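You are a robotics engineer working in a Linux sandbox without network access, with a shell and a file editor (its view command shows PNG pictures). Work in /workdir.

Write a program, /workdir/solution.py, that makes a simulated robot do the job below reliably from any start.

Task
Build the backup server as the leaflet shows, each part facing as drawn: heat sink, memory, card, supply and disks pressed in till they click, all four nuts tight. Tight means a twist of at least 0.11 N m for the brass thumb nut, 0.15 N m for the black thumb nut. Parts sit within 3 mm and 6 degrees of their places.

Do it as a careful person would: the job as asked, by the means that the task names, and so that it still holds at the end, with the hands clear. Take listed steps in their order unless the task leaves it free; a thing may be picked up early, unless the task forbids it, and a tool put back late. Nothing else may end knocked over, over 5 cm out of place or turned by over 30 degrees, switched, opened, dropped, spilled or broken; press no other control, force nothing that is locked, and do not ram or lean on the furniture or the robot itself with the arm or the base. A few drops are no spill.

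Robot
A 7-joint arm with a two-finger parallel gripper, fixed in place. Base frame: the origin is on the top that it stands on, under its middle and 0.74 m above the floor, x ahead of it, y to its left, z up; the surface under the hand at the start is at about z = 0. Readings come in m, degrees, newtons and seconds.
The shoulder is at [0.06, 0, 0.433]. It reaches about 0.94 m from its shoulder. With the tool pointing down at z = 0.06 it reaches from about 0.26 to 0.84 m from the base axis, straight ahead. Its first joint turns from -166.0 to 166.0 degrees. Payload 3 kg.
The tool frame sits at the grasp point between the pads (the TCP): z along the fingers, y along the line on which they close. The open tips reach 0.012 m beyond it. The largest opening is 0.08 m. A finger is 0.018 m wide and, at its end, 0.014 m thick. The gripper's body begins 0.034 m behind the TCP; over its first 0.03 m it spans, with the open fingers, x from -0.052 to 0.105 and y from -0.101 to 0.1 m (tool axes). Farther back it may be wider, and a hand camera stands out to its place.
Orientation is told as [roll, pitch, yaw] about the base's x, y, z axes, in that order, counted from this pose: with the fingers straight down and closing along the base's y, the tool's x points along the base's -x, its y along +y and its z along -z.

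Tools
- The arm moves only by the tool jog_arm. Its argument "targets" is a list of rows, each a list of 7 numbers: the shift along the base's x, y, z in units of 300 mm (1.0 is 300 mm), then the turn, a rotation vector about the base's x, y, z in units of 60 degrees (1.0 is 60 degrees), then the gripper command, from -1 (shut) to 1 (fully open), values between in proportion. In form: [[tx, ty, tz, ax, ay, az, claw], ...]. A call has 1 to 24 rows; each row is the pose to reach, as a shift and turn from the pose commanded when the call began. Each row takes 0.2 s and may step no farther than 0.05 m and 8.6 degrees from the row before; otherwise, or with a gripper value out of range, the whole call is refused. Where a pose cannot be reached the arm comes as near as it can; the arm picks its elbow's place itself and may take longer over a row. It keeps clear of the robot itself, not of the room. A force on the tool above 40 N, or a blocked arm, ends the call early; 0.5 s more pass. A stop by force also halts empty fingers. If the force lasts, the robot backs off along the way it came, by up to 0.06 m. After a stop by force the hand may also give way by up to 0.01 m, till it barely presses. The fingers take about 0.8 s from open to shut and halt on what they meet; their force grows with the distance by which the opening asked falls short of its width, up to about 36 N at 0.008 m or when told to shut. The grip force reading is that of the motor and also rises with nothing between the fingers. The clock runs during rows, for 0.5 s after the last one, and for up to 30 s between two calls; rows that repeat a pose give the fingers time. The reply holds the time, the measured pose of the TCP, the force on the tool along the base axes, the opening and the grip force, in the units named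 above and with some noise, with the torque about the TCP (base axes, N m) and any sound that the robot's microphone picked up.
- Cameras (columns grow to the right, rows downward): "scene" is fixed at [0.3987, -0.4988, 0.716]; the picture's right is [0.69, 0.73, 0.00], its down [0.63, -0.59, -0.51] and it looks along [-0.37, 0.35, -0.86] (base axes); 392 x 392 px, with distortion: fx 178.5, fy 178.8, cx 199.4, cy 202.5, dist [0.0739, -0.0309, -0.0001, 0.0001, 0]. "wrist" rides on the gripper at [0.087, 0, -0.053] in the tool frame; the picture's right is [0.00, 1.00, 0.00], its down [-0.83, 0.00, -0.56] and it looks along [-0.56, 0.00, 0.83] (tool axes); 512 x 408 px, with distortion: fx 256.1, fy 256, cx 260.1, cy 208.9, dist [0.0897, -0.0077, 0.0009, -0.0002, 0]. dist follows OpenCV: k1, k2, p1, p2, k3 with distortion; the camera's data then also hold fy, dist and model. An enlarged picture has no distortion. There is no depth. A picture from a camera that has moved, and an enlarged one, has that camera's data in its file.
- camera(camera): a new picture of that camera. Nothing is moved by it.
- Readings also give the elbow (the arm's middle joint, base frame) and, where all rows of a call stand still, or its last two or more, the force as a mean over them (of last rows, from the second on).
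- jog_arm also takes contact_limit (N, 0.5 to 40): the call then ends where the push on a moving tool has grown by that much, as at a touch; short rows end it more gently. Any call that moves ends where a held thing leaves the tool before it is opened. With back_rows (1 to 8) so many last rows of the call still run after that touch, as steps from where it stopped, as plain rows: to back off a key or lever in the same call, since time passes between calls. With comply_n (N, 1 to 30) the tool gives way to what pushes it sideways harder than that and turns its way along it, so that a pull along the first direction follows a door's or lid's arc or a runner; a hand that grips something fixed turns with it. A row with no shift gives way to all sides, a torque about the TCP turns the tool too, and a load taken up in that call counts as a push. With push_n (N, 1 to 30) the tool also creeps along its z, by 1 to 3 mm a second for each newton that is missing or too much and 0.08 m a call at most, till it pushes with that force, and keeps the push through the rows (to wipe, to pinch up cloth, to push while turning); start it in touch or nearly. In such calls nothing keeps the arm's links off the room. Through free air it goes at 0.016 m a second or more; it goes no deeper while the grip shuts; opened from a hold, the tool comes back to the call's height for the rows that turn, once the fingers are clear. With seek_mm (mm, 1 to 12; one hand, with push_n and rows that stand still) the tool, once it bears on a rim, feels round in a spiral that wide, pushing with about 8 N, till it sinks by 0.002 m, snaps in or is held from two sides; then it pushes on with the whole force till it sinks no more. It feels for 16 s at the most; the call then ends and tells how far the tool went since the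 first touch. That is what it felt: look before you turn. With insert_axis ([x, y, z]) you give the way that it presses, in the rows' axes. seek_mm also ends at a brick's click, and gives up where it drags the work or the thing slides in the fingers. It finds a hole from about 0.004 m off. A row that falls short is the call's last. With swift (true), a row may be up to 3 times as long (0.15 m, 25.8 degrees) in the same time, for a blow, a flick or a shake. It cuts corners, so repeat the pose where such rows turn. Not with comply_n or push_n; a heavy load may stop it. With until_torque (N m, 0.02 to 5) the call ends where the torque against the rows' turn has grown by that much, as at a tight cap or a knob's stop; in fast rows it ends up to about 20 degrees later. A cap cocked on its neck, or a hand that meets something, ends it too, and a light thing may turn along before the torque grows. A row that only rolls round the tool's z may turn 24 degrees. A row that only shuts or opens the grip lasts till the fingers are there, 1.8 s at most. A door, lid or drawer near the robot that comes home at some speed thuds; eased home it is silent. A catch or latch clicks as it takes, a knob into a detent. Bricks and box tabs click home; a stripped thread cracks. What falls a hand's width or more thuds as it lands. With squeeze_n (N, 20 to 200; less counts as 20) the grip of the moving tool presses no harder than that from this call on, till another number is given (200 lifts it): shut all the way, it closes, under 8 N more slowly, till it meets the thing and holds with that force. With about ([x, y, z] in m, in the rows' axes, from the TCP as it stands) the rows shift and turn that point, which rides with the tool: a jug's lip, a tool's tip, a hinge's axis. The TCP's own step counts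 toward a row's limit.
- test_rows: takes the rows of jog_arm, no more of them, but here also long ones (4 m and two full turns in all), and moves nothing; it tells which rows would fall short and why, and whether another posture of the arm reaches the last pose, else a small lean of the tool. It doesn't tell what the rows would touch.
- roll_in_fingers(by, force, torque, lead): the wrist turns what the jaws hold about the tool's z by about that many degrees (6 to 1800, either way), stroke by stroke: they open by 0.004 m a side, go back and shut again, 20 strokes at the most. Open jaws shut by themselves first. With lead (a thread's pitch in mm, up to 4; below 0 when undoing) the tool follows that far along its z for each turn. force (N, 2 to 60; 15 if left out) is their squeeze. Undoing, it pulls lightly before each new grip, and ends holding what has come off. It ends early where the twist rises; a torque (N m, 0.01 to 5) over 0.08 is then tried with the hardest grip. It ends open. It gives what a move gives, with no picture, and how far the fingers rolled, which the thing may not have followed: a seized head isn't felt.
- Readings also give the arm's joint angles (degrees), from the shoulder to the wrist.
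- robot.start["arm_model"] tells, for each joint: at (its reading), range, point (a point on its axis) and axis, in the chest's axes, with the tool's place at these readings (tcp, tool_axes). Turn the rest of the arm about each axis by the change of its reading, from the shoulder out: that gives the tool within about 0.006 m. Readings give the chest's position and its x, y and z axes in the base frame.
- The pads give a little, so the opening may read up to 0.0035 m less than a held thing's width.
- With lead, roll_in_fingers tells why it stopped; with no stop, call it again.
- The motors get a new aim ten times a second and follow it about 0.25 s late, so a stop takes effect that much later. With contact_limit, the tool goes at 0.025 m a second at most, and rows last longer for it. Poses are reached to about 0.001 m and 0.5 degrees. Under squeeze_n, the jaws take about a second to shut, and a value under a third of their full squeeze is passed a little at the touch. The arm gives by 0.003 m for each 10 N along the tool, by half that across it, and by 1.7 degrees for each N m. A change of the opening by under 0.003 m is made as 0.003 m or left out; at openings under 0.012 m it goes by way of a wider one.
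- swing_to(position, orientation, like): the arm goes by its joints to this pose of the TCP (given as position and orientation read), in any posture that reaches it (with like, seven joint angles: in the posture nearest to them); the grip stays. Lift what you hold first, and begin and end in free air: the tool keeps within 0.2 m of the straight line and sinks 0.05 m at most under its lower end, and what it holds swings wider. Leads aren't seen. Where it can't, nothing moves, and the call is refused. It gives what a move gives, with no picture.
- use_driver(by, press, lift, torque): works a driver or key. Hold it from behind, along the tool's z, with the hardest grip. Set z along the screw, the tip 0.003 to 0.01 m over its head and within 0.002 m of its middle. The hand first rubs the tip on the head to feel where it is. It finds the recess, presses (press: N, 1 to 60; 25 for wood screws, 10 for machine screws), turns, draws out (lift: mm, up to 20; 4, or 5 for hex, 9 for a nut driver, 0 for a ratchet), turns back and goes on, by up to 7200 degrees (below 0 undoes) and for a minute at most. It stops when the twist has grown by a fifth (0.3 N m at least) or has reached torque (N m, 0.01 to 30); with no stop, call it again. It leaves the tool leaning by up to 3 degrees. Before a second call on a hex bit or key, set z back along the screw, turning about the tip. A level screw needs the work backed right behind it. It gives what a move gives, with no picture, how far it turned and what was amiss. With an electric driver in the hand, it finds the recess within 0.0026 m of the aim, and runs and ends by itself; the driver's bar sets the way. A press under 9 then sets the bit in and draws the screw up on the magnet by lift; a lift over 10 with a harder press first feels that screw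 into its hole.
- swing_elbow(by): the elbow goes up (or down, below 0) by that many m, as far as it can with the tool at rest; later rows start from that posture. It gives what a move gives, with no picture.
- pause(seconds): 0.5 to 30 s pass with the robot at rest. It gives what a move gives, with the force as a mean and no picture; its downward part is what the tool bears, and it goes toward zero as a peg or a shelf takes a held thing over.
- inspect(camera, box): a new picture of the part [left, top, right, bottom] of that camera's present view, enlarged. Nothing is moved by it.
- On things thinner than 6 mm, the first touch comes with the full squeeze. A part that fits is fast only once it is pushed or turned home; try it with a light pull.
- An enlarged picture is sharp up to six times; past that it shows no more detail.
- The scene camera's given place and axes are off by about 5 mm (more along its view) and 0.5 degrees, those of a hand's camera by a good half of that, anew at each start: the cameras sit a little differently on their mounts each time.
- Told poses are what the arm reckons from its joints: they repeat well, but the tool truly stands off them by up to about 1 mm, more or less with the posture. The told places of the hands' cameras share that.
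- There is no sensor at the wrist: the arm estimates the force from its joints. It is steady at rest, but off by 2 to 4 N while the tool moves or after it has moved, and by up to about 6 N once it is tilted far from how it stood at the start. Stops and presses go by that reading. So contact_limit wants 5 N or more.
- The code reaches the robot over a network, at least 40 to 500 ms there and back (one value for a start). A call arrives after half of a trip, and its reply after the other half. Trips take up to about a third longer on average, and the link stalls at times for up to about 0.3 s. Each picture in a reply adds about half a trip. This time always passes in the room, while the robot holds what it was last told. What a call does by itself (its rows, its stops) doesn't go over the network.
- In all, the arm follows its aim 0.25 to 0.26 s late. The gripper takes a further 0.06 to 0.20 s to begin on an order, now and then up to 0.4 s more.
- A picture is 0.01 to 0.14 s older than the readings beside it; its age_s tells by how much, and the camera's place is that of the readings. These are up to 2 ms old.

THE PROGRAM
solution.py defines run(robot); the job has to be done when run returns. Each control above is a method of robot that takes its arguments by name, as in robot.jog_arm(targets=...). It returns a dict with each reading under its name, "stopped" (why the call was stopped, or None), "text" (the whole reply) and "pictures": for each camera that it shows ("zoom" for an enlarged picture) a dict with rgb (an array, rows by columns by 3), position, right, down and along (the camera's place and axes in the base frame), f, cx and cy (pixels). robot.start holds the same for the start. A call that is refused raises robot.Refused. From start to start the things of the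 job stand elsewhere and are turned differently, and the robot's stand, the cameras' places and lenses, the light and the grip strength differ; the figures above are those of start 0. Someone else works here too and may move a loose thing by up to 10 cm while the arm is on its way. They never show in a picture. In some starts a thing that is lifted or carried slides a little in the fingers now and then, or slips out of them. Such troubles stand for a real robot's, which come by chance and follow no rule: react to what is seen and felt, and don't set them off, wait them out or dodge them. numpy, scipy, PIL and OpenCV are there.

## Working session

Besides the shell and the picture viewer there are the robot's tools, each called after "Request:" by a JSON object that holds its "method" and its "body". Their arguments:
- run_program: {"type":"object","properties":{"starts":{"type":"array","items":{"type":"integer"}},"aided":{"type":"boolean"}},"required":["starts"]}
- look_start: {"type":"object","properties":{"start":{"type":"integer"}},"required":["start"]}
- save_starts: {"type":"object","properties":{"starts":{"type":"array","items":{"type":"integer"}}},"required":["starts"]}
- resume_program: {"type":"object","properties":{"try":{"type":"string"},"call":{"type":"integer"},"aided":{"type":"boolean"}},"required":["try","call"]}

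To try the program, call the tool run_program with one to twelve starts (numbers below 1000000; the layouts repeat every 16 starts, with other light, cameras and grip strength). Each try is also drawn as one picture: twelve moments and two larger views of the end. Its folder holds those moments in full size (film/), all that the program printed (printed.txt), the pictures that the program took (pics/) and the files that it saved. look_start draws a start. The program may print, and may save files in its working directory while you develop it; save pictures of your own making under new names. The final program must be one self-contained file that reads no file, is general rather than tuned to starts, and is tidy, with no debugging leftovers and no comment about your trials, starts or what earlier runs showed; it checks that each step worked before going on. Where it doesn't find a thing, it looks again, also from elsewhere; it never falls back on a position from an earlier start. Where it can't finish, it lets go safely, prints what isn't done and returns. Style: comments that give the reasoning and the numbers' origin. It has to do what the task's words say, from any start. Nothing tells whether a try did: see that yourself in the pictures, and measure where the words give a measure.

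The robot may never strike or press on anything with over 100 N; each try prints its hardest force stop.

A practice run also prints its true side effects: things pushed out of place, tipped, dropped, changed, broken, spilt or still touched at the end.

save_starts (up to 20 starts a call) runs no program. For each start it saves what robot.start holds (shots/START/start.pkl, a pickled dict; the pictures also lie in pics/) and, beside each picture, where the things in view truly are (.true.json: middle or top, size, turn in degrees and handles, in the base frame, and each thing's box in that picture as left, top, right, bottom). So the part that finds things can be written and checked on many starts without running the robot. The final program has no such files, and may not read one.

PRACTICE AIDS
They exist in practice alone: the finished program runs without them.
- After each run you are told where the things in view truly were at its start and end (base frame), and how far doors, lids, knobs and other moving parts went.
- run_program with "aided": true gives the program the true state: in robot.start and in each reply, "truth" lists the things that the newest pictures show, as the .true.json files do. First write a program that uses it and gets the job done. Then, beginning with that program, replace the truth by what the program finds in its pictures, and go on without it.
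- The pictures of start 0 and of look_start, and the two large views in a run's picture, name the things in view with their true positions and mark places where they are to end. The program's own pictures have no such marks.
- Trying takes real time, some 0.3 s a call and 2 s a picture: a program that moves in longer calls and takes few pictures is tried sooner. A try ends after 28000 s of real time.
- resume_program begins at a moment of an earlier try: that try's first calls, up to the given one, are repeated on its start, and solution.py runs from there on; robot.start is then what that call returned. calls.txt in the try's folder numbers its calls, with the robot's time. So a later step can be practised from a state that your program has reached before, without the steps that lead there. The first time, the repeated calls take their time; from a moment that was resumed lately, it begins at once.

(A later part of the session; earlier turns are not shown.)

```bash
cd /workdir && cat src/60_building.py src/70_main.py; cat dev/debug.py
```

```text
# ---------------------------------------------------------------------------------------------------------------------
# Building, in the leaflet's order
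# ---------------------------------------------------------------------------------------------------------------------

ATTEMPTS = 16  # at each step
PITCH = {BRASS_NUT: 0.8 * MM, BLACK_NUT: 1 * MM}  # M5 and M6
TIGHT = {BRASS_NUT: 0.11, BLACK_NUT: 0.15}  # N m, from the task
TORQUE_DOUBT = 0.16  # N m; the arm's estimate wanders by up to this much


class Step:
    """A part's seat in the frame of its base. `entry` is how far above that it first meets a rim or stud, and `slack`
    how far above it a light push leaves it (mm)."""

    def __init__(self, kind, base, place, height, entry, slack=0, clicks=False):
        self.kind, self.base, self.seat = kind, base, at(*place, height)
        self.entry, self.slack, self.clicks = entry * MM, slack * MM, clicks
        self.thing, self.done = None, False
        self.to_turn = 0  # for a nut on its stud: the degrees that it has yet to go, by reckoning


def leaflet_steps():
    return ([Step(BOARD, CHASSIS, BOARD_PLACE, STANDOFF, 15)]
            + [Step(BRASS_NUT, BOARD, hole, BOARD_TOP, 12, 5) for hole in HOLES]
            + [Step(PROCESSOR, BOARD, SOCKET, BOARD_TOP, 12, 0.8)]  # the fingertips come to rest on the socket's rim
            + [Step(HEAT_SINK, BOARD, SOCKET, BOARD_TOP + 6, 6, 2, True)]
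            + [Step(MEMORY, BOARD, slot, BOARD_TOP, 7, 8, True) for slot in MEMORY_SLOTS]
            + [Step(CARD, BOARD, CARD_SLOT, BOARD_TOP, 7, 7, True), Step(SUPPLY, CHASSIS, SUPPLY_PLACE, FLOOR, 14, 2, True)]
            + [Step(FAN, CHASSIS, place, FLOOR, 24) for place in FAN_PLACES]
            + [Step(DISKS[colour], CHASSIS, bay, FLOOR, 55, 3, True) for colour, bay in zip(DISK_ORDER, BAYS)]
            + [Step(BAR, CHASSIS, (POSTS[0][0], 0), SHOULDER_OF_POST, 22.3)]
            + [Step(BLACK_NUT, CHASSIS, post, SHOULDER_OF_POST + 10.2, 12.1, 6.2) for post in POSTS])


class Builder(Handler):
    def __init__(self, scene):
        super().__init__(scene)
        self.steps, self.base_is_lost = leaflet_steps(), False

    def base(self, step):
        return next(thing for thing in self.scene.things if thing.kind is step.base)

    def seat(self, step):
        return self.base(step).pose @ step.seat

    def look_at_base(self, step):
        """Measures the chassis or the board round a seat, and moves all that is built so far along with it."""
        base, scene = self.base(step), self.scene
        view = scene.close_up(self.seat(step).t[None], 0.045 + step.kind.shape.radius)
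        near, far = (fit(base.kind.shape, base.pose, [view], (shift, shift, 0.7, 0.2, 0.2, shift / 3), Pose(step.seat.t))
                     for shift in (1.5, 5))
        pose, sureness = far if far[1] > near[1] + 0.05 else near
        LOG("  base", view.name, near[1], far[1], ((pose @ step.seat).t - self.seat(step).t) / MM, turn_between(base.pose.R, pose.R))
        if sureness < 0.33:
            self.base_is_lost = True
            raise Hindered("the " + base.kind.name + " is not seen where it was")
        scene.move_build(pose @ base.pose.inv)

    def press(self, step):
        """Pushes the held part in, ever harder, till it clicks and stays so when the fingers open."""
        arm = self.arm
        # Even a part that has clicked by itself gets a push, for any pull before the fingers open may undo the catch.
        for push in (12, 20, 28, 30, 30):
            arm.run_rows([arm.aim] * 6, push_n=push, insert_axis=[0, 0, -1])
            LOG("  pushed", push, (self.held_pose().t - self.seat(step).t) / MM, arm.force, arm.heard)
            self.check_load()
            if arm.has_clicked:
                arm.set_opening(self.grip.opening(RELEASE))
                if arm.has_clicked:
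                    return True
                arm.set_opening(0)
        return False

    def insert(self, step, facing, again):
        """Lines the held part up over its seat and puts it in; returns whether it went home."""
        arm, taken = self.arm, self.taken
        if not self.look_at_load(again):
            raise Hindered("the " + step.kind.name + " is not seen in the fingers")
        self.look_at_base(step)
        goal = self.seat(step) @ facing
        if taken is not self.taken and self.ease_with_load([goal], step.entry)[0] < 0:
            raise Hindered("the " + step.kind.name + " has slid in the fingers")
        arm.settle((goal @ self.grip.tool).shifted((step.entry + 0.004) * Z), self.grip.tool.inv.t)
        arm.heard = ""
        short, allowed = self.lower(goal, 0.002), step.slack + (0.003 if step.clicks else 0.002)
        if not arm.has_clicked and (short > allowed or again and step.clicks):
            short = self.feel_in(goal)
        return short < allowed and (not step.clicks or self.press(step))

    def put_in(self, step):
        arm, scene, kind = self.arm, self.scene, step.kind
        goals = alike(kind, self.seat(step))
        if self.held:
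            ease, goal = self.ease_with_load(goals, step.entry)
            if ease < 0.25:  # as good as that is a pose that has failed twice
                self.put_back(goals, step.entry)
        if not self.held:
            if kind in scene.missing():
                scene.find_again(kind, [self.seat(other) for other in self.steps if not other.thing
                                        and {other.kind, kind} <= ({kind} if kind not in DISKS.values() else {*DISKS.values()})])
            # A part that lies at the seat or has been dropped may be in the way of the others, so it goes first.
            # Then come those that stand upright, which leaves more room to turn the others over.
            choices = sorted(scene.loose(kind), key=lambda thing: (norm(thing.pose.t - goals[0].t) > 0.05,
                                                                   thing.attempts // 2, not thing.views, thing.pose.tilt > 45))
            choices[0].attempts += 1
            goal = self.fetch(choices[0], goals, step.entry)
        thing, facing, tool = self.held, self.seat(step).inv @ goal, goal @ self.grip.tool
        hover = tool.shifted((step.entry + HOVER) * Z)
        self.come_over(hover, tool)
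        for again in (False, True, True):
            if self.insert(step, facing, again):
                break
            arm.go(arm.aim.shifted((hover.t - arm.aim.t) * Z), step=0.005)
        else:
            raise Hindered("the " + kind.name + " does not go in")
        self.release()
        thing.pose = (self.seat(step) @ facing).shifted(step.slack * Z * (kind in PITCH))
        if step.clicks and not arm.has_clicked:
            raise Trouble("the " + kind.name + " came loose again")
        self.confirm(step, thing)
        self.rise()

    def confirm(self, step, thing):
        """Looks whether a part that was just let go sits in its place; if not, it counts as loose again."""
        scene, on_seat = self.scene, self.seat(step).inv @ thing.pose
        for again in (False, True):
            if again:  # a catch that takes may jolt the whole chassis aside
                scene.go_look(thing.middle, 0.25, (5, 15))
                self.look_at_base(step)
                thing.pose = self.seat(step) @ on_seat
            view = scene.close_up(thing.pose @ step.kind.shape.corners, 0.012)
            pose, sureness = scene.measure(step.kind, thing.pose, [view], (1.2, 1.2, 0.5, 0.5, 0.5, 2))
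            LOG("  seated", view.name, sureness, (thing.pose.inv @ pose).t / MM, turn_between(thing.pose.R, pose.R))
            # The socket leaves the processor 2 mm each way; farther off, it lies on the rim.
            if sureness > 0.4 and abs((thing.pose.inv @ pose).t).max() < ((1.4, 2.1)[again] if step.kind is PROCESSOR else 2.6) * MM:
                break
        else:
            raise Trouble("the " + step.kind.name + " does not sit right")
        thing.pose, thing.fitted, step.thing = pose, True, thing
        if step.kind in PITCH:
            step.to_turn = max(step.slack, (pose.t - self.seat(step).t)[2] - 0.0005) / PITCH[step.kind] * 360

    def stroke_room(self, nut, grip, clearance):
        """How far (degrees) the hand can turn a nut back and forth from a grip, up to 60 each way."""
        angles = np.arange(0, 61, 2)
        free = []
        for side in SIDES:
            things, body = clearance.gaps(*stack([nut @ at(0, 0, 0, side * angle) @ grip.tool for angle in angles]))
            free.append(np.argmin(np.r_[(things > 0.0015) & (body > 0.002), False]) - 1)
        return 2 * min(free)

    def turning_grip(self, nut, way, clearance):
        """The grip that allows the longest strokes on a nut with some way to go down, and half their length."""
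        best, choice, down = -math.inf, None, nut.pose.shifted(-way * Z)
        for grip in self.grips[nut.kind]:
            if 5 - grip.cost / 2 < best:
                break
            room = self.stroke_room(down, grip, clearance) if grip.tool.R[2, 2] < -0.6 else 0
            tool = nut.pose @ grip.tool
            cost = grip.cost / 2 + norm(turn_between(self.arm.aim.R, tool.R)) / 900

            def merit(ease):
                return 3 * math.log(room, 60) + ease - cost

            ease = self.ease(tool, clearance) if room >= 8 and merit(2) > best else -1
            while room >= 8 and ease > 0 and merit(ease) > best:
                tools = [tool] + [down @ at(0, 0, 0, side * room) @ grip.tool for side in (1, 0, -1)]
                if clearance.joint_room(tools) > 3 and self.is_reached(tools, tool @ BACK, self.travelling(None, None, clearance.opening)):
                    best, choice = merit(ease), (grip, room)
                    break
                room *= 0.7
        if not choice:
            raise Trouble("no room to turn the " + nut.kind.name)
        LOG("turning", best, "cost", choice[0].cost, "lean", round(math.degrees(math.asin(0.999999 * choice[0].tool.R[2, 0]))), "yaw", round(Pose(R=nut.pose.R @ choice[0].tool.R @ DOWN).yaw), "room", choice[1])
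        return choice

    def way_to_go(self, step):
        """Measures a nut on its stud; returns how far it is above its seat."""
        nut = step.thing
        self.look_at_base(step)
        view = self.scene.close_up(nut.pose @ nut.kind.shape.corners, 0.012)
        pose, sureness = self.scene.measure(nut.kind, nut.pose, [view], (0.8, 0.8, 2, 0.05, 0.05, 0.05))
        LOG("  nut", view.name, sureness, (pose.t - self.seat(step).t) / MM)
        if sureness < 0.35:
            raise Hindered("the " + nut.kind.name + " is not seen on its stud")
        nut.pose = pose
        return max((pose.t - self.seat(step).t)[2], 0)

    def strokes(self, nut, grip, room, way):
        """Takes a nut and gives it a series of strokes; yields how far each went and whether it ended by torque."""
        arm, opening, pace = self.arm, self.arm.opening, 4  # degrees a row

        def tool(angle, height=0.0):
            return nut.pose @ Pose(height * Z, rot(2, angle)) @ grip.tool

        def arc(first, last, height=0.0):
            count = min(2 + int(abs(last - first) / pace), 20)
            return [tool(angle, height) for angle in np.linspace(first, last, count)]

        arm.settle(tool(0) @ Pose(-0.015 * Z))
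        angle = 0
        try:
            if arm.follow([tool(0).shifted(arm.aim.t - arm.pose.t)], step=0.004, contact_limit=TOUCH):
                raise Hindered("the fingers met something beside the " + nut.kind.name)
            for _ in range(16):  # then it is time to look again, for the chassis may creep
                back = [arm.aim] + arc(angle, room) + [tool(room)] * 2  # open, turn back, wait, shut
                stopped = arm.run_rows(back, [opening] * (len(back) - 1) + [0])
                angle = -turn_between(arm.pose.R, tool(0).R)[2]
                if stopped:  # letting go of a nut under strain can jolt the arm
                    arm.set_opening(opening)
                    continue
                if abs(arm.width - grip.width) > 0.004:
                    raise Hindered("the fingers did not close on the " + nut.kind.name)
                before, posture = arm.pose, arm.q
                stopped = arm.run_rows(arc(room, -room, -0.0005)[1:], until_torque=TIGHT[nut.kind] + TORQUE_DOUBT)
                stroke, by_torque = -turn_between(before.R, arm.pose.R)[2], "torque" in (stopped or "")
                LOG("   ", 0, round(stroke), arm.reply["wrist_torque"][2], arm.force, arm.width / MM, stopped and stopped[:60])
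                # Close to its foot the whole arm swings round for a stroke. If that is quick, the hand strays from
                # the nut's axis and wrenches it, so the large joints are kept to some 3 degrees a row.
                pace = np.clip(3 * (stroke + 1) / (abs(arm.q - posture)[:4].max() + 1), 2, 8.4)
                sunk = min(stroke / 360 * PITCH[nut.kind], way)
                angle, way, nut.pose = angle - stroke, way - sunk, nut.pose.shifted(-sunk * Z)
                if stopped and not by_torque and stroke < room:
                    raise Hindered("the arm stopped in a stroke: " + stopped)
                yield stroke, by_torque
        finally:
            arm.set_opening(opening)
            arm.run_rows(arc(angle, 0))
            self.back_off()

    def tighten(self, step):
        """Runs a nut down stroke by stroke, till it resists with well over the twist that is asked."""
        nut, opening = step.thing, self.grips[step.kind][0].opening(7 * MM)
        way = max((nut.pose.t - self.seat(step).t)[2], 0)
        nut.pose = Pose(nut.pose.t, rot(2, nut.pose.yaw))
        grip, room = self.turning_grip(nut, way, Clearance(self.scene.obstacles(nut), opening))
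        tools = [nut.pose @ Pose(height * Z, rot(2, angle)) @ grip.tool
                 for height, angle in ((0, 0), (0, room), (0, -room), (-way, -room), (-way, room))]
        self.arm.set_opening(opening)
        self.come_over(tools[0] @ BACK, *tools)
        stops = []

        def is_tight():
            # The torque reading is noisy, so it is believed only once the whole thread has been run down, and when it
            # cuts six of eight strokes short. Failing that, the pads are left to slip on the seated nut for two turns,
            # which at the full squeeze takes 0.15 N m or more on a brass nut and 0.2 N m or more on a black one.
            return step.to_turn < (-60 if sum(stops[-8:]) >= 6 else -720)

        while not is_tight():
            count = len(stops)
            with contextlib.closing(self.strokes(nut, grip, room, self.way_to_go(step))) as series:
                for stroke, by_torque in series:
                    step.to_turn -= max(stroke, 15)
                    stops.append(by_torque and stroke < 40)
                    if is_tight():
                        break
            if len(stops) == count:
                raise Hindered("the hand cannot turn about the " + nut.kind.name)
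        way = self.way_to_go(step)
        if way > 0.001 and self.scene.go_look(nut.middle, 0.24, (35, 25)):  # a height shows best from the side
            way = self.way_to_go(step) - 0.0003
        if way > 0.001:
            step.to_turn = way / PITCH[nut.kind] * 360
            raise Trouble("the " + nut.kind.name + " is not down on its seat yet")
        self.rise()

    def review(self):
        """Looks over the finished server, one half at a time; returns the steps whose parts are not seen in place."""
        scene, wrong = self.scene, []
        for side in SIDES:
            steps = [step for step in self.steps if side * (scene.chassis.pose.inv @ step.thing.middle)[0] > 0]
            scene.go_look(scene.chassis.pose @ (np.array([side * 75, 0, 50]) * MM), 0.27)
            self.look_at_base(steps[0])
            for step in steps:
                thing, shape = step.thing, step.kind.shape
                view = scene.close_up(thing.pose @ shape.corners, 0.012)
                if view.cover(shape, thing.pose) > 0.3:
                    pose, sureness = scene.measure(step.kind, thing.pose, [view], (1.5, 1.5, 1, 0.5, 0.5, 2))
                    miss = pose @ shape.middle - self.seat(step) @ shape.middle
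                    LOG("  review", thing.kind.name, view.name, sureness, miss / MM)
                    if sureness < 0.25 or norm(miss) > 0.004:  # the 3 mm that are allowed, and the doubt of one picture
                        wrong.append(step)
        return wrong

    def recover(self):
        """Gets the hand clear after trouble, and takes in what has changed."""
        if self.has_dropped():
            self.held.pose = self.held_pose()
            self.arm.set_opening(0)
            self.arm.has_lost_load = False
        if self.has_dropped() and self.arm.width > 0.001:  # the fingers have caught it again by some narrower spot
            self.shed(norm((self.arm.pose.t - self.intent.t)[:2]) < 0.01)
        elif self.has_dropped():
            self.scene.lose(self.held)
            self.held = None
        self.rise()
        if self.base_is_lost:
            if self.held:
                self.put_back()
            self.scene.move_build(self.scene.find_chassis()[0] @ self.scene.chassis.pose.inv)
            self.base_is_lost = False

    def give_up(self):
        """Puts down what the hand holds and gets it clear."""
        try:
            self.recover()
            if self.held:
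                self.put_back()
        except (Trouble, self.arm.robot.Refused) as trouble:
            print("The hand may not be clear:", trouble)

    def do(self, step):
        for attempt in range(ATTEMPTS):
            try:
                if attempt:
                    self.recover()
                if not step.thing:
                    self.put_in(step)
                if step.kind in PITCH:
                    self.tighten(step)
                step.done = True
                return
            except Lost:
                raise
            except (Trouble, self.arm.robot.Refused) as trouble:
                print(f"{step.kind.name}: {trouble}")
                LOG("TROUBLE", _calls[0], trouble)
                if isinstance(trouble, Hindered) and self.intent and not self.has_dropped():
                    self.failures.append(self.intent)
        raise Trouble("gave up on the " + step.kind.name)


def run(robot):
    scene = Scene(Arm(robot))
    builder, doubtful = Builder(scene), []
    steps = builder.steps
    try:
        for look in (scene.set_up, scene.survey):
            try:
                look()
            except (Trouble, robot.Refused) as trouble:
                print("Looking once more:", trouble)
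                look()
        for step in steps:
            builder.do(step)
        doubtful = builder.review()
    except (Trouble, robot.Refused) as trouble:
        print("Stopped:", trouble)
        builder.give_up()
    left = [step.kind.name for step in steps if not step.done]
    print("Not done: " + ", ".join(left) if left else "The server is built.")
    if doubtful:
        print("Not seen in place at the end: " + ", ".join(step.kind.name for step in doubtful))


import pickle, time, base64, zlib, re
np.set_printoptions(suppress=True, linewidth=220, precision=2)
_log = open("log.txt", "a")
def LOG(*a):
    print(*[("%.2f" % x if isinstance(x, float) else x) for x in a], file=_log, flush=True)
_shots = [0]; _calls = [0]
_shoot = Scene.shoot; _truth = [None]
def _fixtures(scene):
    return [(next((k.name for k in HOLDERS if HOLDERS[k] is t.kind), None) or (2000 * t.kind.hull.halves[0, :2]).tolist(), t.pose.t.tolist(), t.pose.R.tolist()) for t in scene.fixtures]
def _shoot_saved(self, box):
    view = _shoot(self, box); _shots[0] += 1
    state = dict(rgb=cv2.imencode(".png", view.rgb)[1], told=(view.told.t, view.told.R), f=view.f, centre=view.centre, mount=(self.mount.t, self.mount.R), white=self.white,
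                 tool=(self.arm.pose.t, self.arm.pose.R), width=self.arm.width, things=[(t.kind.name, t.pose.t, t.pose.R) for t in self.things], fixtures=_fixtures(self), truth=_truth[0])
    view.name = "v%03d" % _shots[0]
    pickle.dump(state, open(view.name + ".pkl", "wb"))
    return view
Scene.shoot = _shoot_saved
_trace = open("trace.txt", "a")
class Counted:
    def __init__(self, robot):
        self._robot = robot; self.start = robot.start; self.Refused = robot.Refused
    def __getattr__(self, name):
        def call(**k):
            _calls[0] += 1
            short = {a: b for a, b in k.items() if a not in ("targets", "position", "orientation", "like", "camera")}
            try:
                r = getattr(self._robot, name)(**k)
            except self._robot.Refused as e:
                _calls[0] -= 1; print("--", name, {a: np.round(b, 3).tolist() for a, b in k.items() if a != "targets"}, "REFUSED", e, file=_trace, flush=True); raise
            text = [l for l in r["text"].split("\n") if l and not re.match(r"(time_s|position|orientation|ft_force|wrist_torque|width|grasp_force|joint angles|elbow|chest)", l)]
            if name == "inspect": _truth[0] = r.get("truth"); print(_calls[0], "v%03d" % (_shots[0] + 1), file=_trace, flush=True)
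            elif "position" in r: print(_calls[0], name, len(k.get("targets", [])), short, "t", r["time_s"], np.array(r["position"]) * 1000, r["orientation"], "F", r["ft_force"], "T", r["wrist_torque"], "w", r["width"], r["grasp_force"], ("q %s" % np.round(r["joint angles"]).astype(int)), "|", " / ".join(text).replace("joints allow a turn about the tool's z of", "roll"), file=_trace, flush=True)
            else: print(_calls[0], name, " / ".join(text)[:300], file=_trace, flush=True)
            return r
        return call
_KIND = {k.name: k for k in KINDS + [CHASSIS, LEAFLET]}
def checkpoint(scene, name, builder=None):
    P = lambda p: (p.t.tolist(), p.R.tolist())
    arm = scene.arm
    state = dict(calls=_calls[0], shots=_shots[0], mount=P(scene.mount), white=list(map(float, scene.white)), camera=P(scene.camera), aim=P(arm.aim), opening=arm.opening,
                 lens={k: (np.array(v).tolist() if k != "rgb" else v.shape) for k, v in scene.lens.items() if k in ("rgb", "f", "cx", "cy", "dist")},
                 things=[(t.kind.name, P(t.pose), t.fitted) for t in scene.things], leaflet=P(scene.leaflet.pose), fixtures=_fixtures(scene),
                 bench=builder and builder.bench and P(builder.bench), steps=builder and [scene.things.index(s.thing) for s in builder.steps if s.thing])
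    open("cp_%s.txt" % name, "w").write(repr(state)); LOG("== checkpoint", name, _calls[0], "cpu", time.process_time(), "t", arm.reply["time_s"], "MB", __import__("resource").getrusage(0).ru_maxrss // 1024)
def restore(robot, state):
    _calls[0], _shots[0] = state["calls"], state["shots"]
    if "position" not in robot.start: robot.start = robot.pause(seconds=0.5)
    arm = Arm(robot); arm.opening = state["opening"]; arm.aim = Pose(*state["aim"])
    scene = Scene.__new__(Scene); scene.arm = arm; scene.lens = dict(state["lens"]); scene.lens["rgb"] = np.zeros(state["lens"]["rgb"], np.uint8)
    scene.camera, scene.mount, scene.white = Pose(*state["camera"]), Pose(*state["mount"]), np.array(state["white"])
    scene.things, scene.sketches, scene.lost, scene.seats = [], {}, [], []
    scene.fixtures = [Thing(HOLDERS[_KIND[k]] if isinstance(k, str) else fixture(*k, (0, 8)), Pose(t, R)) for k, t, R in state.get('fixtures', [])]
    for name, pose, fitted in state["things"]:
        scene.things.append(Thing(_KIND[name], Pose(*pose))); scene.things[-1].fitted = fitted
    scene.chassis = scene.things[0]; scene.leaflet = Thing(LEAFLET, Pose(*state["leaflet"]))
    return scene
```

```bash
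cd /workdir && ls runs/042_start71 | grep -v '^v[0-9]' | head -40; ls runs/042_start71 | wc -l; grep -h review runs/042_start71/log.txt; grep -h "review clamp" runs/042_*/log.txt; df -h /workdir | tail -1; ls dev
```

```text
calls.txt
cp_0.txt
cp_1.txt
cp_10.txt
cp_11.txt
cp_12.txt
cp_13.txt
cp_14.txt
cp_15.txt
cp_16.txt
cp_17.txt
cp_18.txt
cp_19.txt
cp_2.txt
cp_3.txt
cp_4.txt
cp_5.txt
cp_6.txt
cp_7.txt
cp_8.txt
cp_9.txt
cp_s.txt
film.png
log.txt
printed.txt
solution.py
trace.txt
602
  review fan v555 0.81 [ 0.35 -0.57  0.39]
  review fan v556 0.72 [-0.48  0.38  0.02]
  review blue disk v557 0.54 [-0.15  0.36 -1.57]
  review orange disk v558 0.59 [ 0.83  1.33 -0.42]
  review blue disk v559 0.68 [-0.05  0.93  0.53]
  review blue disk v560 0.63 [ 0.75 -0.52 -1.32]
  review orange disk v561 0.66 [0.13 1.07 0.06]
  review blue disk v562 0.59 [ 0.3  -0.1  -1.18]
  review clamp bar v563 0.90 [-0.54 -0.25  4.09]
  review black thumb nut v564 0.60 [ 0.31  0.37 -0.53]
  review black thumb nut v565 0.66 [ 0.41  0.56 -1.62]
  review mainboard v567 0.48 [-0.61 -0.15 -0.49]
  review brass thumb nut v568 0.59 [ 0.8  -0.28  0.92]
  review brass thumb nut v569 0.57 [0.33 0.45 1.03]
  review heat sink v571 0.63 [-0.41 -0.02  0.17]
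  review memory module v572 0.62 [-0.87  0.09  0.29]
  review memory module v573 0.62 [-0.52  0.19 -0.17]
  review card v574 0.60 [-0.66 -0.09  0.59]
  review power supply v575 0.87 [0.07 0.37 0.16]
  review clamp bar v172 0.96 [-0.53 -0.29  1.06]
  review clamp bar v179 0.94 [-0.55 -0.43  0.36]
  review clamp bar v175 0.96 [-0.58 -0.35  2.16]
  review clamp bar v174 0.96 [ 0.28 -1.03  0.1 ]
  review clamp bar v168 0.91 [0.34 0.35 1.54]
  review clamp bar v563 0.90 [-0.54 -0.25  4.09]
  review clamp bar v206 0.93 [ 0.65 -0.5  -1.45]
  review clamp bar v232 0.97 [-0.01 -0.04  0.01]
  review clamp bar v233 0.92 [0.15 0.24 2.1 ]
  review clamp bar v215 0.94 [1.46 0.26 2.06]
  review clamp bar v262 0.90 [-0.38  0.44  3.79]
/dev/vda        252G  7.1G   75G   9% /
b_bnut.py
b_board.py
b_board2.py
b_ch.py
b_ch2.py
b_ch3.py
b_hold.py
b_parts.py
base.py
bundle.py
carry.py
cases.py
cases_038.txt
colstat.py
debug.py
explore.py
full.py
geo.py
kin.py
l.sh
lib.py
lint.py
mk.sh
mont.py
ortho.py
p1.py
p2.py
p3.py
p_drop.py
p_mixed.py
p_survey.py
p_thin.py
p_tight.py
probe.py
probe2.py
show.py
slides.py
st.sh
strokes.py
sub.py
survey_world.py
t_cal.py
t_cases.py
t_close.py
t_diag.py
t_fallen.py
t_leaf.py
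t_mast.py
t_pace.py
t_plan.py
t_rough.py
t_search.py
t_shift.py
t_shove.py
t_show.py
t_slid.py
t_smoke.py
t_survey.py
t_thin.py
t_tight.py
tr.sh
where.py
```

```bash
cd /workdir && cat src/30_vision.py
```

```text
# ---------------------------------------------------------------------------------------------------------------------
# Seeing: shapes, pictures, and fitting the one to the other
# ---------------------------------------------------------------------------------------------------------------------

def block(x, y, z, colour=None, is_round=False):
    """A solid in millimetres. Each of x, y, z is a (low, high) pair, or a size about zero."""
    spans = np.array([s if isinstance(s, tuple) else (-s / 2, s / 2) for s in (x, y, z)], float) * MM
    return spans.mean(1), abs(spans[:, 1] - spans[:, 0]) / 2, is_round, colour


def about(middle, size):
    return middle - size / 2, middle + size / 2


def rod(x, y, diameter, z, colour=None):
    return block(about(x, diameter), about(y, diameter), z, colour, True)


def loop(corners):
    """The closed chain of line segments through these points."""
    corners = np.asarray(corners, float)
    return np.stack([corners, np.roll(corners, -1, 0)], 1)


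def ring(centre, diameter, axis=2, sides=40, phase=0):
    """A circle or regular polygon drawn on a face, in millimetres."""
    spoke = np.eye(3)[(axis + 1) % 3] * diameter / 2
    return loop((np.array(centre) + rot(axis, phase + np.arange(sides) * 360 / sides) @ spoke) * MM)


def frame(x, y, z):
    """A rectangle drawn on a level face, in millimetres."""
    centre, half = block(x, y, (z, z))[:2]
    return loop(centre + half * [[1, 1, 0], [-1, 1, 0], [-1, -1, 0], [1, -1, 0]])


class Shape:
    """Blocks and upright rods, with lines drawn on them."""

    CORNERS = np.array(list(itertools.product((-1, 1), repeat=3)))
    EDGES = np.array([(a, b) for a, b in itertools.combinations(CORNERS, 2) if abs(a - b).sum() == 2])

    def __init__(self, solids, lines=()):
        self.centres, self.halves, self.is_round = (np.array([s[i] for s in solids]) for i in range(3))
        self.colours = [s[3] for s in solids]
        lines = list(lines)
        for centre, half, is_round, colour in solids:
            if colour and is_round:
                lines += [ring((centre + end * half * Z) / MM, 2 * half[0] / MM) for end in (-1, 1)]
            elif colour:  # a solid without a colour only hides what is behind it
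                lines.append(centre + half * self.EDGES)
        self.lines = np.concatenate(lines + [np.zeros((0, 2, 3))])
        self.low, self.high = (self.centres - self.halves).min(0), (self.centres + self.halves).max(0)
        self.middle, self.radius = (self.low + self.high) / 2, norm(self.high - self.low) / 2
        self.corners = self.middle + (self.high - self.low) / 2 * self.CORNERS

    def extent(self, direction):
        """How far the shape reaches against and along a direction."""
        square, round_ = self.halves @ abs(direction), self.halves[:, ::2] @ [norm(direction[:2]), abs(direction[2])]
        reach = np.where(self.is_round, round_, square)
        return (self.centres @ direction - reach).min(), (self.centres @ direction + reach).max()

    def outline(self, eye):
        """All line segments, with the flanks of the rods as seen from this point."""
        seen = self.is_round & np.array([bool(c) for c in self.colours])
        centres, halves = self.centres[seen], self.halves[seen]
        away = (eye - centres) * [1, 1, 0]
        spread = np.degrees(np.arccos(np.minimum(halves[:, 0] / np.maximum(norm(away), 1e-6), 1)))
        flanks = [centres + np.einsum("nij,nj->ni", rot(2, side * spread), unit(away)) * halves[:, :1]
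                  for side in (1, -1)]
        return np.concatenate([self.lines] + [np.stack([f - halves * Z, f + halves * Z], 1) for f in flanks])

    def hides(self, eye, points, grown=-0.00015):
        """Which points lie behind a solid, seen from the eye (both in this shape's frame)."""
        halves = np.maximum(self.halves + grown, 0)
        start, way = eye - self.centres, (points - eye)[:, None] + 1e-12
        first, second = (-halves - start) / way, (halves - start) / way
        enter, leave = np.minimum(first, second), np.maximum(first, second)
        a, b = (way[..., :2] ** 2).sum(2), (way[..., :2] * start[:, :2]).sum(2)
        chord = np.sqrt(np.maximum(b * b - a * ((start[:, :2] ** 2).sum(1) - halves[:, 0] ** 2), 0))
        enter = np.maximum(enter.max(2), np.where(self.is_round, (-b - chord) / a, 0))
        leave = np.minimum(leave.min(2), np.where(self.is_round, (-b + chord) / a, 1))
        return (enter < np.minimum(leave, 1)).any(1)


def spaced(lines, spacing):
    """Evenly spaced places along line segments: the segment's index and the share of its length."""
    lengths = norm(lines[:, 1] - lines[:, 0]) + 1e-9
    ends = np.cumsum(lengths)
    places = np.arange(spacing / 2, ends[-1], spacing)
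    index = np.searchsorted(ends, places)
    return index, 1 - (ends[index] - places) / lengths[index]


def along(lines, index, share):
    way = lines[index, 1] - lines[index, 0]
    return lines[index, 0] + share[:, None] * way, unit(way)


# Hue (degrees), saturation and brightness of each material, as seen against the table's own grey in varied light.
ANY_HUE, DIRECTIONS = (-180, 180), 8
COLOURS = {"brass": ((34, 50), (0.4, 1), (0.3, 9)), "yellow": ((44, 54), (0.4, 1), (0.5, 9)),
           "orange": ((14, 27), (0.55, 1), (0.4, 9)), "copper": ((12, 30), (0.5, 1), (0.15, 9)),
           "red": ((-14, 5), (0.35, 1), (0.2, 9)), "green": ((130, 180), (0.25, 1), (0.1, 1)),
           "blue": ((219, 232), (0.5, 1), (0.35, 9)), "black": (ANY_HUE, (0, 0.3), (0, 0.5)),
           "graphite": (ANY_HUE, (0, 0.3), (0, 0.72)), "dark": (ANY_HUE, (0, 0.2), (0, 0.45)), "grey": (ANY_HUE, (0, 0.17), (0.15, 1.2)),
           "steel": (ANY_HUE, (0, 0.2), (0.2, 9)), "pale": (ANY_HUE, (0, 0.18), (0.65, 9)), "tin": (ANY_HUE, (0, 0.24), (0.4, 9)),
           "mat": ((203, 219), (0.25, 0.65), (0.3, 1.3)), "ground": (ANY_HUE, (0, 0.15), (0.5, 9))}
LAYERS = {colour: DIRECTIONS + i for i, colour in enumerate(COLOURS)}


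def within(values, limits, softness):
    return np.clip(1 + np.minimum(values - limits[0], limits[1] - values) / softness, 0, 1)


def table_grey(views):
    """The table fills most of the brighter, colourless part of the pictures."""
    pixels = np.concatenate([view.rgb[::6, ::6].reshape(-1, 3) for view in views]).astype(float)
    light = pixels.mean(1)
    tint = pixels.std(1) / (light + 5)
    bright = light >= np.median(light)
    return np.median(pixels[bright & (tint <= np.percentile(tint[bright], 70))], 0)


class View:
    """A picture without distortion. `screens` lists (shape, pose) pairs that may stand in front of things."""

    def __init__(self, picture, mount, screens=(), white=None):
        axes = Rotation.from_matrix(np.array([picture[name] for name in ("right", "down", "along")]).T).as_matrix()
        self.told = Pose(picture["position"], axes)
        self.camera = self.told @ mount
        self.f, self.centre = picture["f"], np.array([picture["cx"], picture["cy"]]) - 0.2
        self.rgb = picture["rgb"]
        self.size = np.array(self.rgb.shape[1::-1])
        self.screens, self.white, self.maps = list(screens), white, {}
        # The tensor sums squared slopes over the colours.
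        du, dv = (cv2.Scharr(self.tone(), -1, *order) / 32 for order in ((1, 0), (0, 1)))
        self.tensor = np.stack([(du * du).sum(2), (du * dv).sum(2), (dv * dv).sum(2)], 2)
        grain = np.sqrt(np.percentile(self.tensor[..., 0] + self.tensor[..., 2], 30))
        self.faint = 0.004 + 2 * grain  # an edge of this slope counts half

    def tone(self):
        """The smoothed picture, to a power that lifts the edges between the many dark faces."""
        return cv2.GaussianBlur(((self.rgb.astype(np.float32) + 8) / 263) ** 0.6, (0, 0), 0.7)

    def project(self, points):
        local = (points - self.camera.t) @ self.camera.R
        return local[..., :2] / np.maximum(local[..., 2:], 0.01) * self.f + self.centre

    def shows(self, pixels, margin=3):
        return ((pixels >= margin) & (pixels <= self.size - 1 - margin)).all(-1)

    def slope(self, tensor, normals):
        """The picture's slope across an edge with this normal, less what runs the other way."""
        u, v = normals[..., 0], normals[..., 1]
        across = tensor[..., 0] * u * u + 2 * tensor[..., 1] * u * v + tensor[..., 2] * v * v
        return np.sqrt(np.maximum(across - 4 * (tensor[..., 0] + tensor[..., 2] - across), 0))

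    def strength(self, slope):
        return slope ** 2 / (slope ** 2 + self.faint ** 2)

    def clues(self, cell):
        """Maps of how much each edge direction and each plain colour shows within about a cell (pixels) of a place."""
        if not self.maps:
            angles = np.arange(DIRECTIONS) * np.pi / DIRECTIONS
            edges = [self.strength(self.slope(self.tensor, np.array([-np.sin(a), np.cos(a)], np.float32)) / 2)
                     for a in angles]
            plain = 1 - 0.5 * self.strength(np.sqrt(self.tensor[..., 0] + self.tensor[..., 2]) / 3)
            balanced = cv2.GaussianBlur(((self.rgb + 4.0) / (self.white + 4)).astype(np.float32), (0, 0), 0.7)
            hue, saturation, brightness = cv2.split(cv2.cvtColor(balanced, cv2.COLOR_RGB2HSV))
            colours = [plain * within(wrap(hue - sum(h) / 2) + sum(h) / 2, h, 6) * within(saturation, s, 0.12)
                       * within(brightness, b, 0.15) for h, s, b in COLOURS.values()]
            colours[-1] = np.maximum(*colours[-2:])  # a mat is ground too
            self.maps[1] = (np.stack(edges + colours, 2) * 255).astype(np.uint8)
        cell = int(round(1.4 ** round(math.log(max(cell, 1), 1.4))))  # few sizes, so that the maps can be kept
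        if cell not in self.maps:
            pooled = cv2.dilate(self.maps[1], np.ones((cell // 2 * 2 + 1,) * 2, np.uint8))
            self.maps[cell] = np.ascontiguousarray(pooled[::cell // 3 + 1, ::cell // 3 + 1])
        return self.maps[cell], cell // 3 + 1

    def play_down(self, screens):
        """Weakens the edges of known things in the maps, so that a search goes by what is new."""
        maps = self.clues(1)[0]
        known, covered = np.zeros((*maps.shape[:2], DIRECTIONS), np.uint8), np.zeros(maps.shape[:2], np.uint8)
        for shape, pose in screens:
            if not len(shape.lines):  # the fingers, the robot's plate and the leaflet: whatever shows on them is known
                for corners in shape.centres[:, None] + shape.halves[:, None] * Shape.CORNERS:
                    cv2.fillConvexPoly(covered, cv2.convexHull(self.project(pose @ corners).astype(np.int32)), 1)
            else:
                points, tangents = along(*self.edge_samples(shape, pose, 3000))
                u, v = np.rint(self.project(pose @ points)).astype(int).T
                normals = self.normals(pose @ points, tangents @ pose.R.T)
                layer = np.rint(np.arctan2(-normals[:, 0], normals[:, 1]) / np.pi * DIRECTIONS).astype(int)
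                for turn in (-1, 0, 1):
                    known[v, u, (layer + turn) % DIRECTIONS] = 1
        known |= covered[..., None]
        reach = int(1.5 + 0.001 * self.f / self.camera.t[2])  # the known poses are good to about 1 mm
        maps[..., :DIRECTIONS] //= 1 + 2 * cv2.dilate(known, np.ones((2 * reach + 1,) * 2, np.uint8))
        self.maps = {1: maps}

    def segments(self):
        """The straight edges that have not been played down, each as the rays to its two ends."""
        tone, found = self.tone(), [np.zeros((0, 1, 4))]
        for plane in (1.3 * tone.mean(2), 0.5 + tone[..., 0] - tone[..., 1:].mean(2)):  # by brightness and by colour
            found.append(cv2.createLineSegmentDetector().detect(np.clip(255 * plane, 0, 255).astype(np.uint8))[0])
        ends = np.concatenate([lines for lines in found if lines is not None]).reshape(-1, 2, 2)
        way = ends[:, 1] - ends[:, 0]
        layer = np.rint(np.arctan2(way[:, 1], way[:, 0]) / np.pi * DIRECTIONS).astype(int) % DIRECTIONS
        probes = np.clip(np.rint(np.linspace(ends[:, 0], ends[:, 1], 9)).astype(int), 0, self.size - 1)
        ends = ends[(self.clues(1)[0][probes[..., 1], probes[..., 0], layer].mean(0) > 90) & (norm(way) > 14)]
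        return np.pad((ends - self.centre) / self.f, ((0, 0), (0, 0), (0, 1)), constant_values=1) @ self.camera.R.T

    def in_sight(self, shape, pose, points):
        """Which points of a placed shape this picture shows."""
        seen = self.shows(self.project(pose @ points))
        seen[seen] = ~shape.hides(pose.inv @ self.camera.t, points[seen])
        for screen, place in self.screens:
            if screen is not shape or norm(place.t - pose.t) > 0.006:
                seen[seen] = ~screen.hides(place.inv @ self.camera.t, (place.inv @ pose) @ points[seen])
        return seen

    def cover(self, shape, pose):
        """The share of a shape's edges that is neither out of the picture nor behind something else."""
        points = along(shape.lines, *spaced(shape.lines, norm(shape.lines[:, 1] - shape.lines[:, 0]).sum() / 300))[0]
        return self.in_sight(shape, pose, points).sum() / max((~shape.hides(pose.inv @ self.camera.t, points)).sum(), 1)

    def edge_samples(self, shape, pose, count):
        """About so many places on the shape's edges that are in sight, as `spaced` gives them, and the lines."""
        lines = shape.outline(pose.inv @ self.camera.t)
        pixel = norm(pose @ shape.middle - self.camera.t) / self.f
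        index, share = spaced(lines, max(3 * pixel, norm(lines[:, 1] - lines[:, 0]).sum() / (8 * count)))
        points, tangents = along(lines, index, share)
        # An edge that points at the camera is too short in the picture to tell anything.
        seen = abs((unit(points - pose.inv @ self.camera.t) * tangents).sum(1)) < 0.96
        seen[seen] = self.in_sight(shape, pose, points[seen])
        chosen = np.flatnonzero(seen)
        chosen = chosen[np.linspace(0, len(chosen) - 1, min(count, len(chosen))).astype(int)]
        return lines, index[chosen], share[chosen]

    def normals(self, points, tangents):
        way = unit(self.project(points + tangents * 1e-4) - self.project(points))
        return np.stack([-way[..., 1], way[..., 0]], -1)

    def nearest_edges(self, pixels, normals, reach):
        """For each half pixel within reach along each normal: the offset and strength of the nearest edge."""
        offsets = np.arange(-2 * reach, 2 * reach + 1) / 2
        probes = (pixels[:, None] + normals[:, None] * offsets[:, None]).astype(np.float32)
        slope = self.slope(cv2.remap(self.tensor, probes, None, cv2.INTER_CUBIC), normals[:, None])
        before, after = np.roll(slope, 1, 1), np.roll(slope, -1, 1)
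        peak = (slope > before) & (slope >= after) & (slope > 0.4 * self.faint)
        peak[:, [0, -1]] = False
        exact = offsets + 0.25 * (after - before) / np.maximum(2 * slope - before - after, 1e-9)
        column = np.arange(len(offsets))
        left = np.maximum.accumulate(np.where(peak, column, -999), 1)
< truncated lines 255-288 >
...axis, axis - 2, axis - 1]] * [[1], [1], [-corner[axis]]]
        fitting = (0.3 * 2 * half[axis] < norm(way)) & (norm(way) < 2 * half[axis] + 0.006)
        turns.append((frames[fitting] @ own).reshape(-1, 3, 3))
        middles.append(np.repeat(edges[fitting, 0], frames.shape[1], 0) - turns[-1] @ (corner * half))
    return np.concatenate(middles), np.concatenate(turns)


def nudged(pose, pivot, change):
    """A pose shifted (m) and turned (degrees) along and about the axes of a pivot, which is given in its frame."""
    return pose @ pivot @ Pose(change[:3], turn_by(change[3:])) @ pivot.inv


def fit(shape, guess, views, spread, pivot=None, count=400):
    """The pose near a guess at which a shape's edges lie on the pictures' edges, and the share of them that do.

    `spread` tells how far the guess may be off (one sigma): mm along and degrees about the pivot's axes.
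    """
    spread = np.array(spread, float) * [MM, MM, MM, 1, 1, 1]
    pivot = pivot or Pose(shape.middle)
    random = np.random.default_rng(0)
    change, share = np.zeros(6), 0.0  # in units of the spread
    for scatter, tries, widths in ((1, 600, (4, 3, 2, 1.5, 1)), (0.2, 60, (2, 1.5, 1, 0.8)), (0, 1, (1, 0.8, 0.8))):
        pose = nudged(guess, pivot, change * spread)
        steps = [nudged(guess, pivot, (change + 0.01 * e) * spread) for e in np.eye(6)]
        samples = []
        for view in views:
            points, tangents = along(*view.edge_samples(shape, pose, count // len(views)))
            if len(points):
                pixels, normals = view.project(pose @ points), view.normals(pose @ points, tangents @ pose.R.T)
                rates = np.stack([((view.project(p @ points) - pixels) * normals).sum(1) / 0.01 for p in steps], 1)
                samples.append((view, pixels, normals, rates))
        if sum(len(s[1]) for s in samples) < 12:
            return guess, 0.0
        rates = np.concatenate([s[3] for s in samples])
        reach = int(np.clip(3 * scatter * np.percentile(norm(rates), 80), 0, 70)) + 4
        offset, strength = map(np.concatenate, zip(*(v.nearest_edges(p, n, reach) for v, p, n, _ in samples)))
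        row = np.arange(len(rates))
        products = (rates[:, :, None] * rates[:, None]).reshape(-1, 36)
        # The few short edges across a long part tell as much about its place as the many along it.
        balance = np.concatenate([(n @ np.linalg.inv(n.T @ n / len(n) + 0.1 * np.eye(2)) * n).sum(1) for _, _, n, _ in samples])

        def match(moves, width):
            expected = moves @ rates.T
            column = np.clip(np.rint(2 * (expected + reach)).astype(int), 0, 4 * reach)
            found = offset[row, column]
            return found, strength[row, column] * np.exp(-0.5 * ((found - expected) / width) ** 2)

        # Thin walls give many parallel edges to lock on wrongly, so many starts compete and the worse half drops out.
        moves = random.normal(0, 1, (tries, 6)) * scatter * np.linspace(0, 1.5, tries)[:, None] ** 0.5
        trust = 150 / max(len(rates), 60)  # neighbouring samples err together: all count as some 40 at half a pixel
        for width in widths:
            for _ in range(2):
                found, weight = match(moves, width)
                weight = weight * trust / width ** 2
                moves = np.linalg.solve((weight @ products).reshape(-1, 6, 6) + np.eye(6),
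                                        ((weight * found) @ rates - change)[..., None])[..., 0]
            shares = match(moves, min(width, 1.5))[1] @ balance / balance.sum()
            order = np.argsort(0.004 * norm(change + moves) ** 2 - shares)[:len(moves) // 2 + 1]
            moves, share = moves[order], shares[order[0]]
        change = change + moves[0]
    return nudged(guess, pivot, change * spread).squared(), share


def calibrate(shape, guess, views):
    """How the camera truly sits on its mount, and the pose of a shape that stands flat, from views with many yaws."""
    sightings = []
    for view in views:
        own, share = fit(shape, guess, [view], (4, 4, 3, 0.4, 0.4, 0.7), count=600)
        points, tangents = along(*view.edge_samples(shape, own, 150))
        if share > 0.4 and len(points) > 100:
            sightings.append((view, points, view.project(own @ points), view.normals(own @ points, tangents @ own.R.T)))
    if len(sightings) < 3:
        raise Trouble("saw the chassis too seldom to set up the camera")
    # The mount is off by some 3 mm and 0.3 degrees; the shape's height and slant are those of the table.
    spread = np.array([3 * MM] * 3 + [0.4] * 3 + [10 * MM, 10 * MM, 0.02 * MM, 0.01, 0.01, 3])

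    def unpack(x):
        x = x * spread
        return Pose(x[:3], turn_by(x[3:6])), nudged(Pose(guess.t * [1, 1, 0], rot(2, guess.yaw)), Pose(), x[6:])

    def misses(x):
        mount, pose = unpack(x)
        result = [x]
        for view, points, pixels, normals in sightings:
            view.camera = view.told @ mount
            result.append(((view.project(pose @ points) - pixels) * normals).sum(1))
        return np.concatenate(result)

    return unpack(least_squares(misses, np.zeros(12), loss="soft_l1").x)


class Sketch:
    """A shape in one way of resting, boiled down to sample points for a quick search over a wide area.

    There are three groups of samples: edges, faces in the shape's most telling colour, and its other faces together
    with the bare ground around it. A place is a row of x, y, the height of the underside, yaw, and tips about x and y.
    """

    SECTORS, SLANTS = 12, np.array([0, 20, 38, 55, 72])  # the directions for which it is known what is in sight

    def __init__(self, shape, key_colour, turn):
        self.shape, self.key_layer = shape, LAYERS[key_colour]
        self.rest = Pose(-turn @ shape.middle, turn)
        half = abs(self.rest @ shape.corners).max(0)
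        self.middle, self.radius = half * Z, norm(half[:2])
        random = np.random.default_rng(0)
        eyes = [self.rest.inv @ (rot(2, 360 * i / self.SECTORS) @ rot(1, slant) @ Z * 0.4)
                for slant in self.SLANTS for i in range(self.SECTORS)]

        def group(points, extras):
            """The points most often in sight, in random order, with their tangents or layers and their sight table."""
            sight = np.array([~shape.hides(eye, points) for eye in eyes])
            often = sight.mean(0)
            chosen = np.argsort(-np.log(random.random(len(points))) / (often ** 2 + 1e-9))[:120]
            chosen = chosen[often[chosen] > 0.05]
            return self.rest @ points[chosen], extras[chosen], sight[:, chosen]

        def on_faces(colour):
            solids = random.choice([i for i, c in enumerate(shape.colours) if c == colour], 250)
            halves = shape.halves[solids]
            areas = np.cumsum(halves.prod(1)[:, None] / halves * (1 + 8 * abs(turn[2])), 1)  # tops are lit best
            axis = (random.random((250, 1)) * areas[:, 2:] > areas).sum(1)
            spot = random.uniform(-0.65, 0.65, (250, 3))
            spot[np.arange(250), axis] = random.choice(SIDES, 250)
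            flank = shape.is_round[solids] & (axis < 2)
            spot[flank, :2] = unit(spot[flank, :2])
            return shape.centres[solids] + spot * halves

        lines = shape.outline(eyes[0])
        points, tangents = along(lines, *spaced(lines, norm(lines[:, 1] - lines[:, 0]).sum() / 500))
        others = sorted(set(shape.colours) - {None, key_colour})
        border = frame(2 * half[0] / MM + 16, 2 * half[1] / MM + 16, -half[2] / MM)
        ground = self.rest.inv @ along(border, random.integers(0, 4, 250), random.random(250))[0]
        layers = np.repeat([LAYERS[colour] for colour in others + ["ground"]], 250)
        self.groups = [group(points, tangents @ turn.T), group(on_faces(key_colour), np.full(250, self.key_layer)),
                       group(np.concatenate([on_faces(colour) for colour in others] + [ground]), layers)]

    @staticmethod
    def turns(places):
        return rot(0, places[..., 4]) @ rot(1, places[..., 5]) @ rot(2, places[..., 3])

    def pose(self, place):
        return Pose(place[:3] + self.middle, self.turns(place)) @ self.rest

    def promising(self, spots, views):
        """Those of the spots (x, y and level) near which some picture shows both an edge and the key colour."""
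        wanted = np.zeros(len(spots), bool)
        for view in views:
            pixels = view.project(spots + 1.5 * self.middle)
            inside = np.flatnonzero(view.shows(pixels, 0))
            maps, stride = view.clues(2 * self.radius * view.f / view.camera.t[2])
            near = maps[tuple((pixels[inside, ::-1] // stride).astype(int).T)]
            wanted[inside] |= (near[:, self.key_layer] > 110) & (near[:, :DIRECTIONS].max(1) > 128)
        return spots[wanted]

    def rate(self, places, views, tolerance, count, fallen):
        """How well the pictures agree at each place, from 0 to 1. A fallen part may lie on anything."""
        totals, counts = np.zeros((2, 3, len(places)))
        middles, turns = places[:, :3] + self.middle, self.turns(places).astype(np.float32)
        for view in views:
            margin = -0.6 * self.shape.radius * view.f / norm(view.camera.t - middles)[:, None]
            inside = np.flatnonzero(view.shows(view.project(middles), margin))
            if not len(inside):
                continue
            maps, stride = view.clues(tolerance * view.f / np.median(norm(view.camera.t - middles[inside])))
            for rows in np.array_split(inside, len(inside) * count // 40000 + 1):
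                towards = unit(np.einsum("nji,nj->ni", turns[rows], view.camera.t - middles[rows]))
                sector = np.rint(np.arctan2(towards[:, 1], towards[:, 0]) / 2 / np.pi * self.SECTORS).astype(int)
                slant = np.searchsorted((self.SLANTS[1:] + self.SLANTS[:-1]) / 2, np.degrees(np.arccos(towards[:, 2])))
                direction = slant * self.SECTORS + sector % self.SECTORS
                # In the camera's frame, with the coordinate as the first index.
                axes = np.tensordot(view.camera.R.astype(np.float32), turns[rows], (0, 1))
                origins = (view.camera.inv @ middles[rows]).T[..., None].astype(np.float32)
                for i, (points, extras, sight) in enumerate(self.groups):
                    used = slice(count if i == 0 else count // 2)
                    x, y, z = axes @ points[used].T.astype(np.float32) + origins
                    x, y, layer = x / np.maximum(z, 0.01), y / np.maximum(z, 0.01), extras[used]
                    if i == 0:
                        dx, dy, dz = axes @ extras[used].T.astype(np.float32)
                        angle = np.arctan2(dy - y * dz, dx - x * dz)
                        layer = (angle * (DIRECTIONS / np.pi) + (DIRECTIONS + 0.5)).astype(np.int32) % DIRECTIONS
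                    u, v = ((w * (view.f / stride) + float(c / stride + 1.5)).astype(np.int32) - 1
                            for w, c in zip((x, y), view.centre))
                    seen = sight[direction, used] & (u >= 0) & (u < maps.shape[1]) & (v >= 0) & (v < maps.shape[0])
                    values = maps.take((v * maps.shape[1] + u) * maps.shape[2] + layer, mode="clip")
                    totals[i, rows] += (values * seen).sum(1) / 255
                    counts[i, rows] += seen.sum(1)
        edges, key, around = totals / (counts + 0.05 * count)  # what is hardly in any picture must not score by luck
        return edges ** 0.6 * (key * (0.5 + 0.5 * around)) ** 0.3 if fallen else np.cbrt(edges * key * around)

    def best(self, places, views, tolerance, count, fallen, keep=None):
        return places[np.argsort(-self.rate(places, views, tolerance, count, fallen))[:keep]]

    def from_grid(self, views, spots, heights, period, fallen=False):
        """Promising places on a coarse grid, and its steps. `spots` gives the (x, y) to try for a grid step.
        A fallen part may also be tipped, and between the heights."""
        random = np.random.default_rng(0)
        step = np.clip(self.radius / 8, 0.005, 0.012)
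        yaws = np.linspace(0, period, max(round(np.radians(period) * self.radius / step), 1), endpoint=False)
        ground, places = spots(step), []
        for level in np.unique(np.round(np.array(heights) / 0.02) * 0.02 + 0.004):
            near = self.promising(np.c_[ground, np.full(len(ground), level)], views)
            layer = np.c_[np.repeat(near, len(yaws), 0), np.tile(yaws, len(near)), np.zeros((len(near) * len(yaws), 2))]
            for tip in (0, 20) if fallen else (0,):
                layer[:, 4:] = random.normal(0, tip, (len(layer), 2))
                places.append(self.best(layer, views, 1.6 * step, 12, fallen, len(layer) // 8 + 3000))
        places = self.best(np.concatenate(places), views, 1.6 * step, 40, fallen, 3000 if fallen else 1500)
        if not fallen:
            places = np.concatenate([places[abs(places[:, 2] - z) < 0.0125] * [1, 1, 0, 1, 1, 1] + np.pad(z * Z, (0, 3))
                                     for z in heights])
        return places, np.array([step, step, 0.02 * fallen, period / len(yaws), 22 * fallen, 22 * fallen])

    def from_poses(self, views, middles, turns):
        """The most promising of these poses of the shape's middle as places, and about how far they may be off."""
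        angles = Rotation.from_matrix(turns @ self.rest.R.T).as_euler("XYZ", degrees=True) if len(turns) else middles
        places = self.best(np.c_[middles - self.middle, angles[:, [2, 0, 1]]], views, 0.005, 14, True, 5000)
        return self.best(places, views, 0.004, 50, True, 400), np.array([0.005, 0.005, 0.005, 7, 7, 7])

    def refine(self, views, places, steps, period, most, fallen=False):
        """The best distinct places that come of varying these at random by ever smaller steps."""
        random = np.random.default_rng(0)
        while steps[0] > 0.0016 and len(places):
            steps = steps * 0.7
            children = places + random.normal(0, 0.4, (11, *places.shape)) * steps
            places = self.best(np.r_[places, children.reshape(-1, 6)], views, 1.5 * steps[0],
                               50 if steps[0] > 0.0025 else 120, fallen)
            # Only a few of each neighbourhood go on, so that one good find does not crowd out the others.
            cells = np.floor(places[:, :4] / [0.012, 0.012, 1, 30]).astype(int) @ [1, 1000, 0, 1000000]
            order = np.argsort(cells, kind="stable")
            rank = np.arange(len(order)) - np.searchsorted(cells[order], cells[order])
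            places = places[np.sort(order[rank < (24 if fallen else 8)])[:500]]
        found = []
        while len(places) and len(found) < most:
            found.append(places[0])
            turned = abs(wrap(places[:, 3] - places[0, 3], period or 1)) > 25
            places = places[(norm(places[:, :2] - places[0, :2]) > max(0.006, self.radius / 3)) | turned]
        return np.reshape(found, (-1, 6))
```

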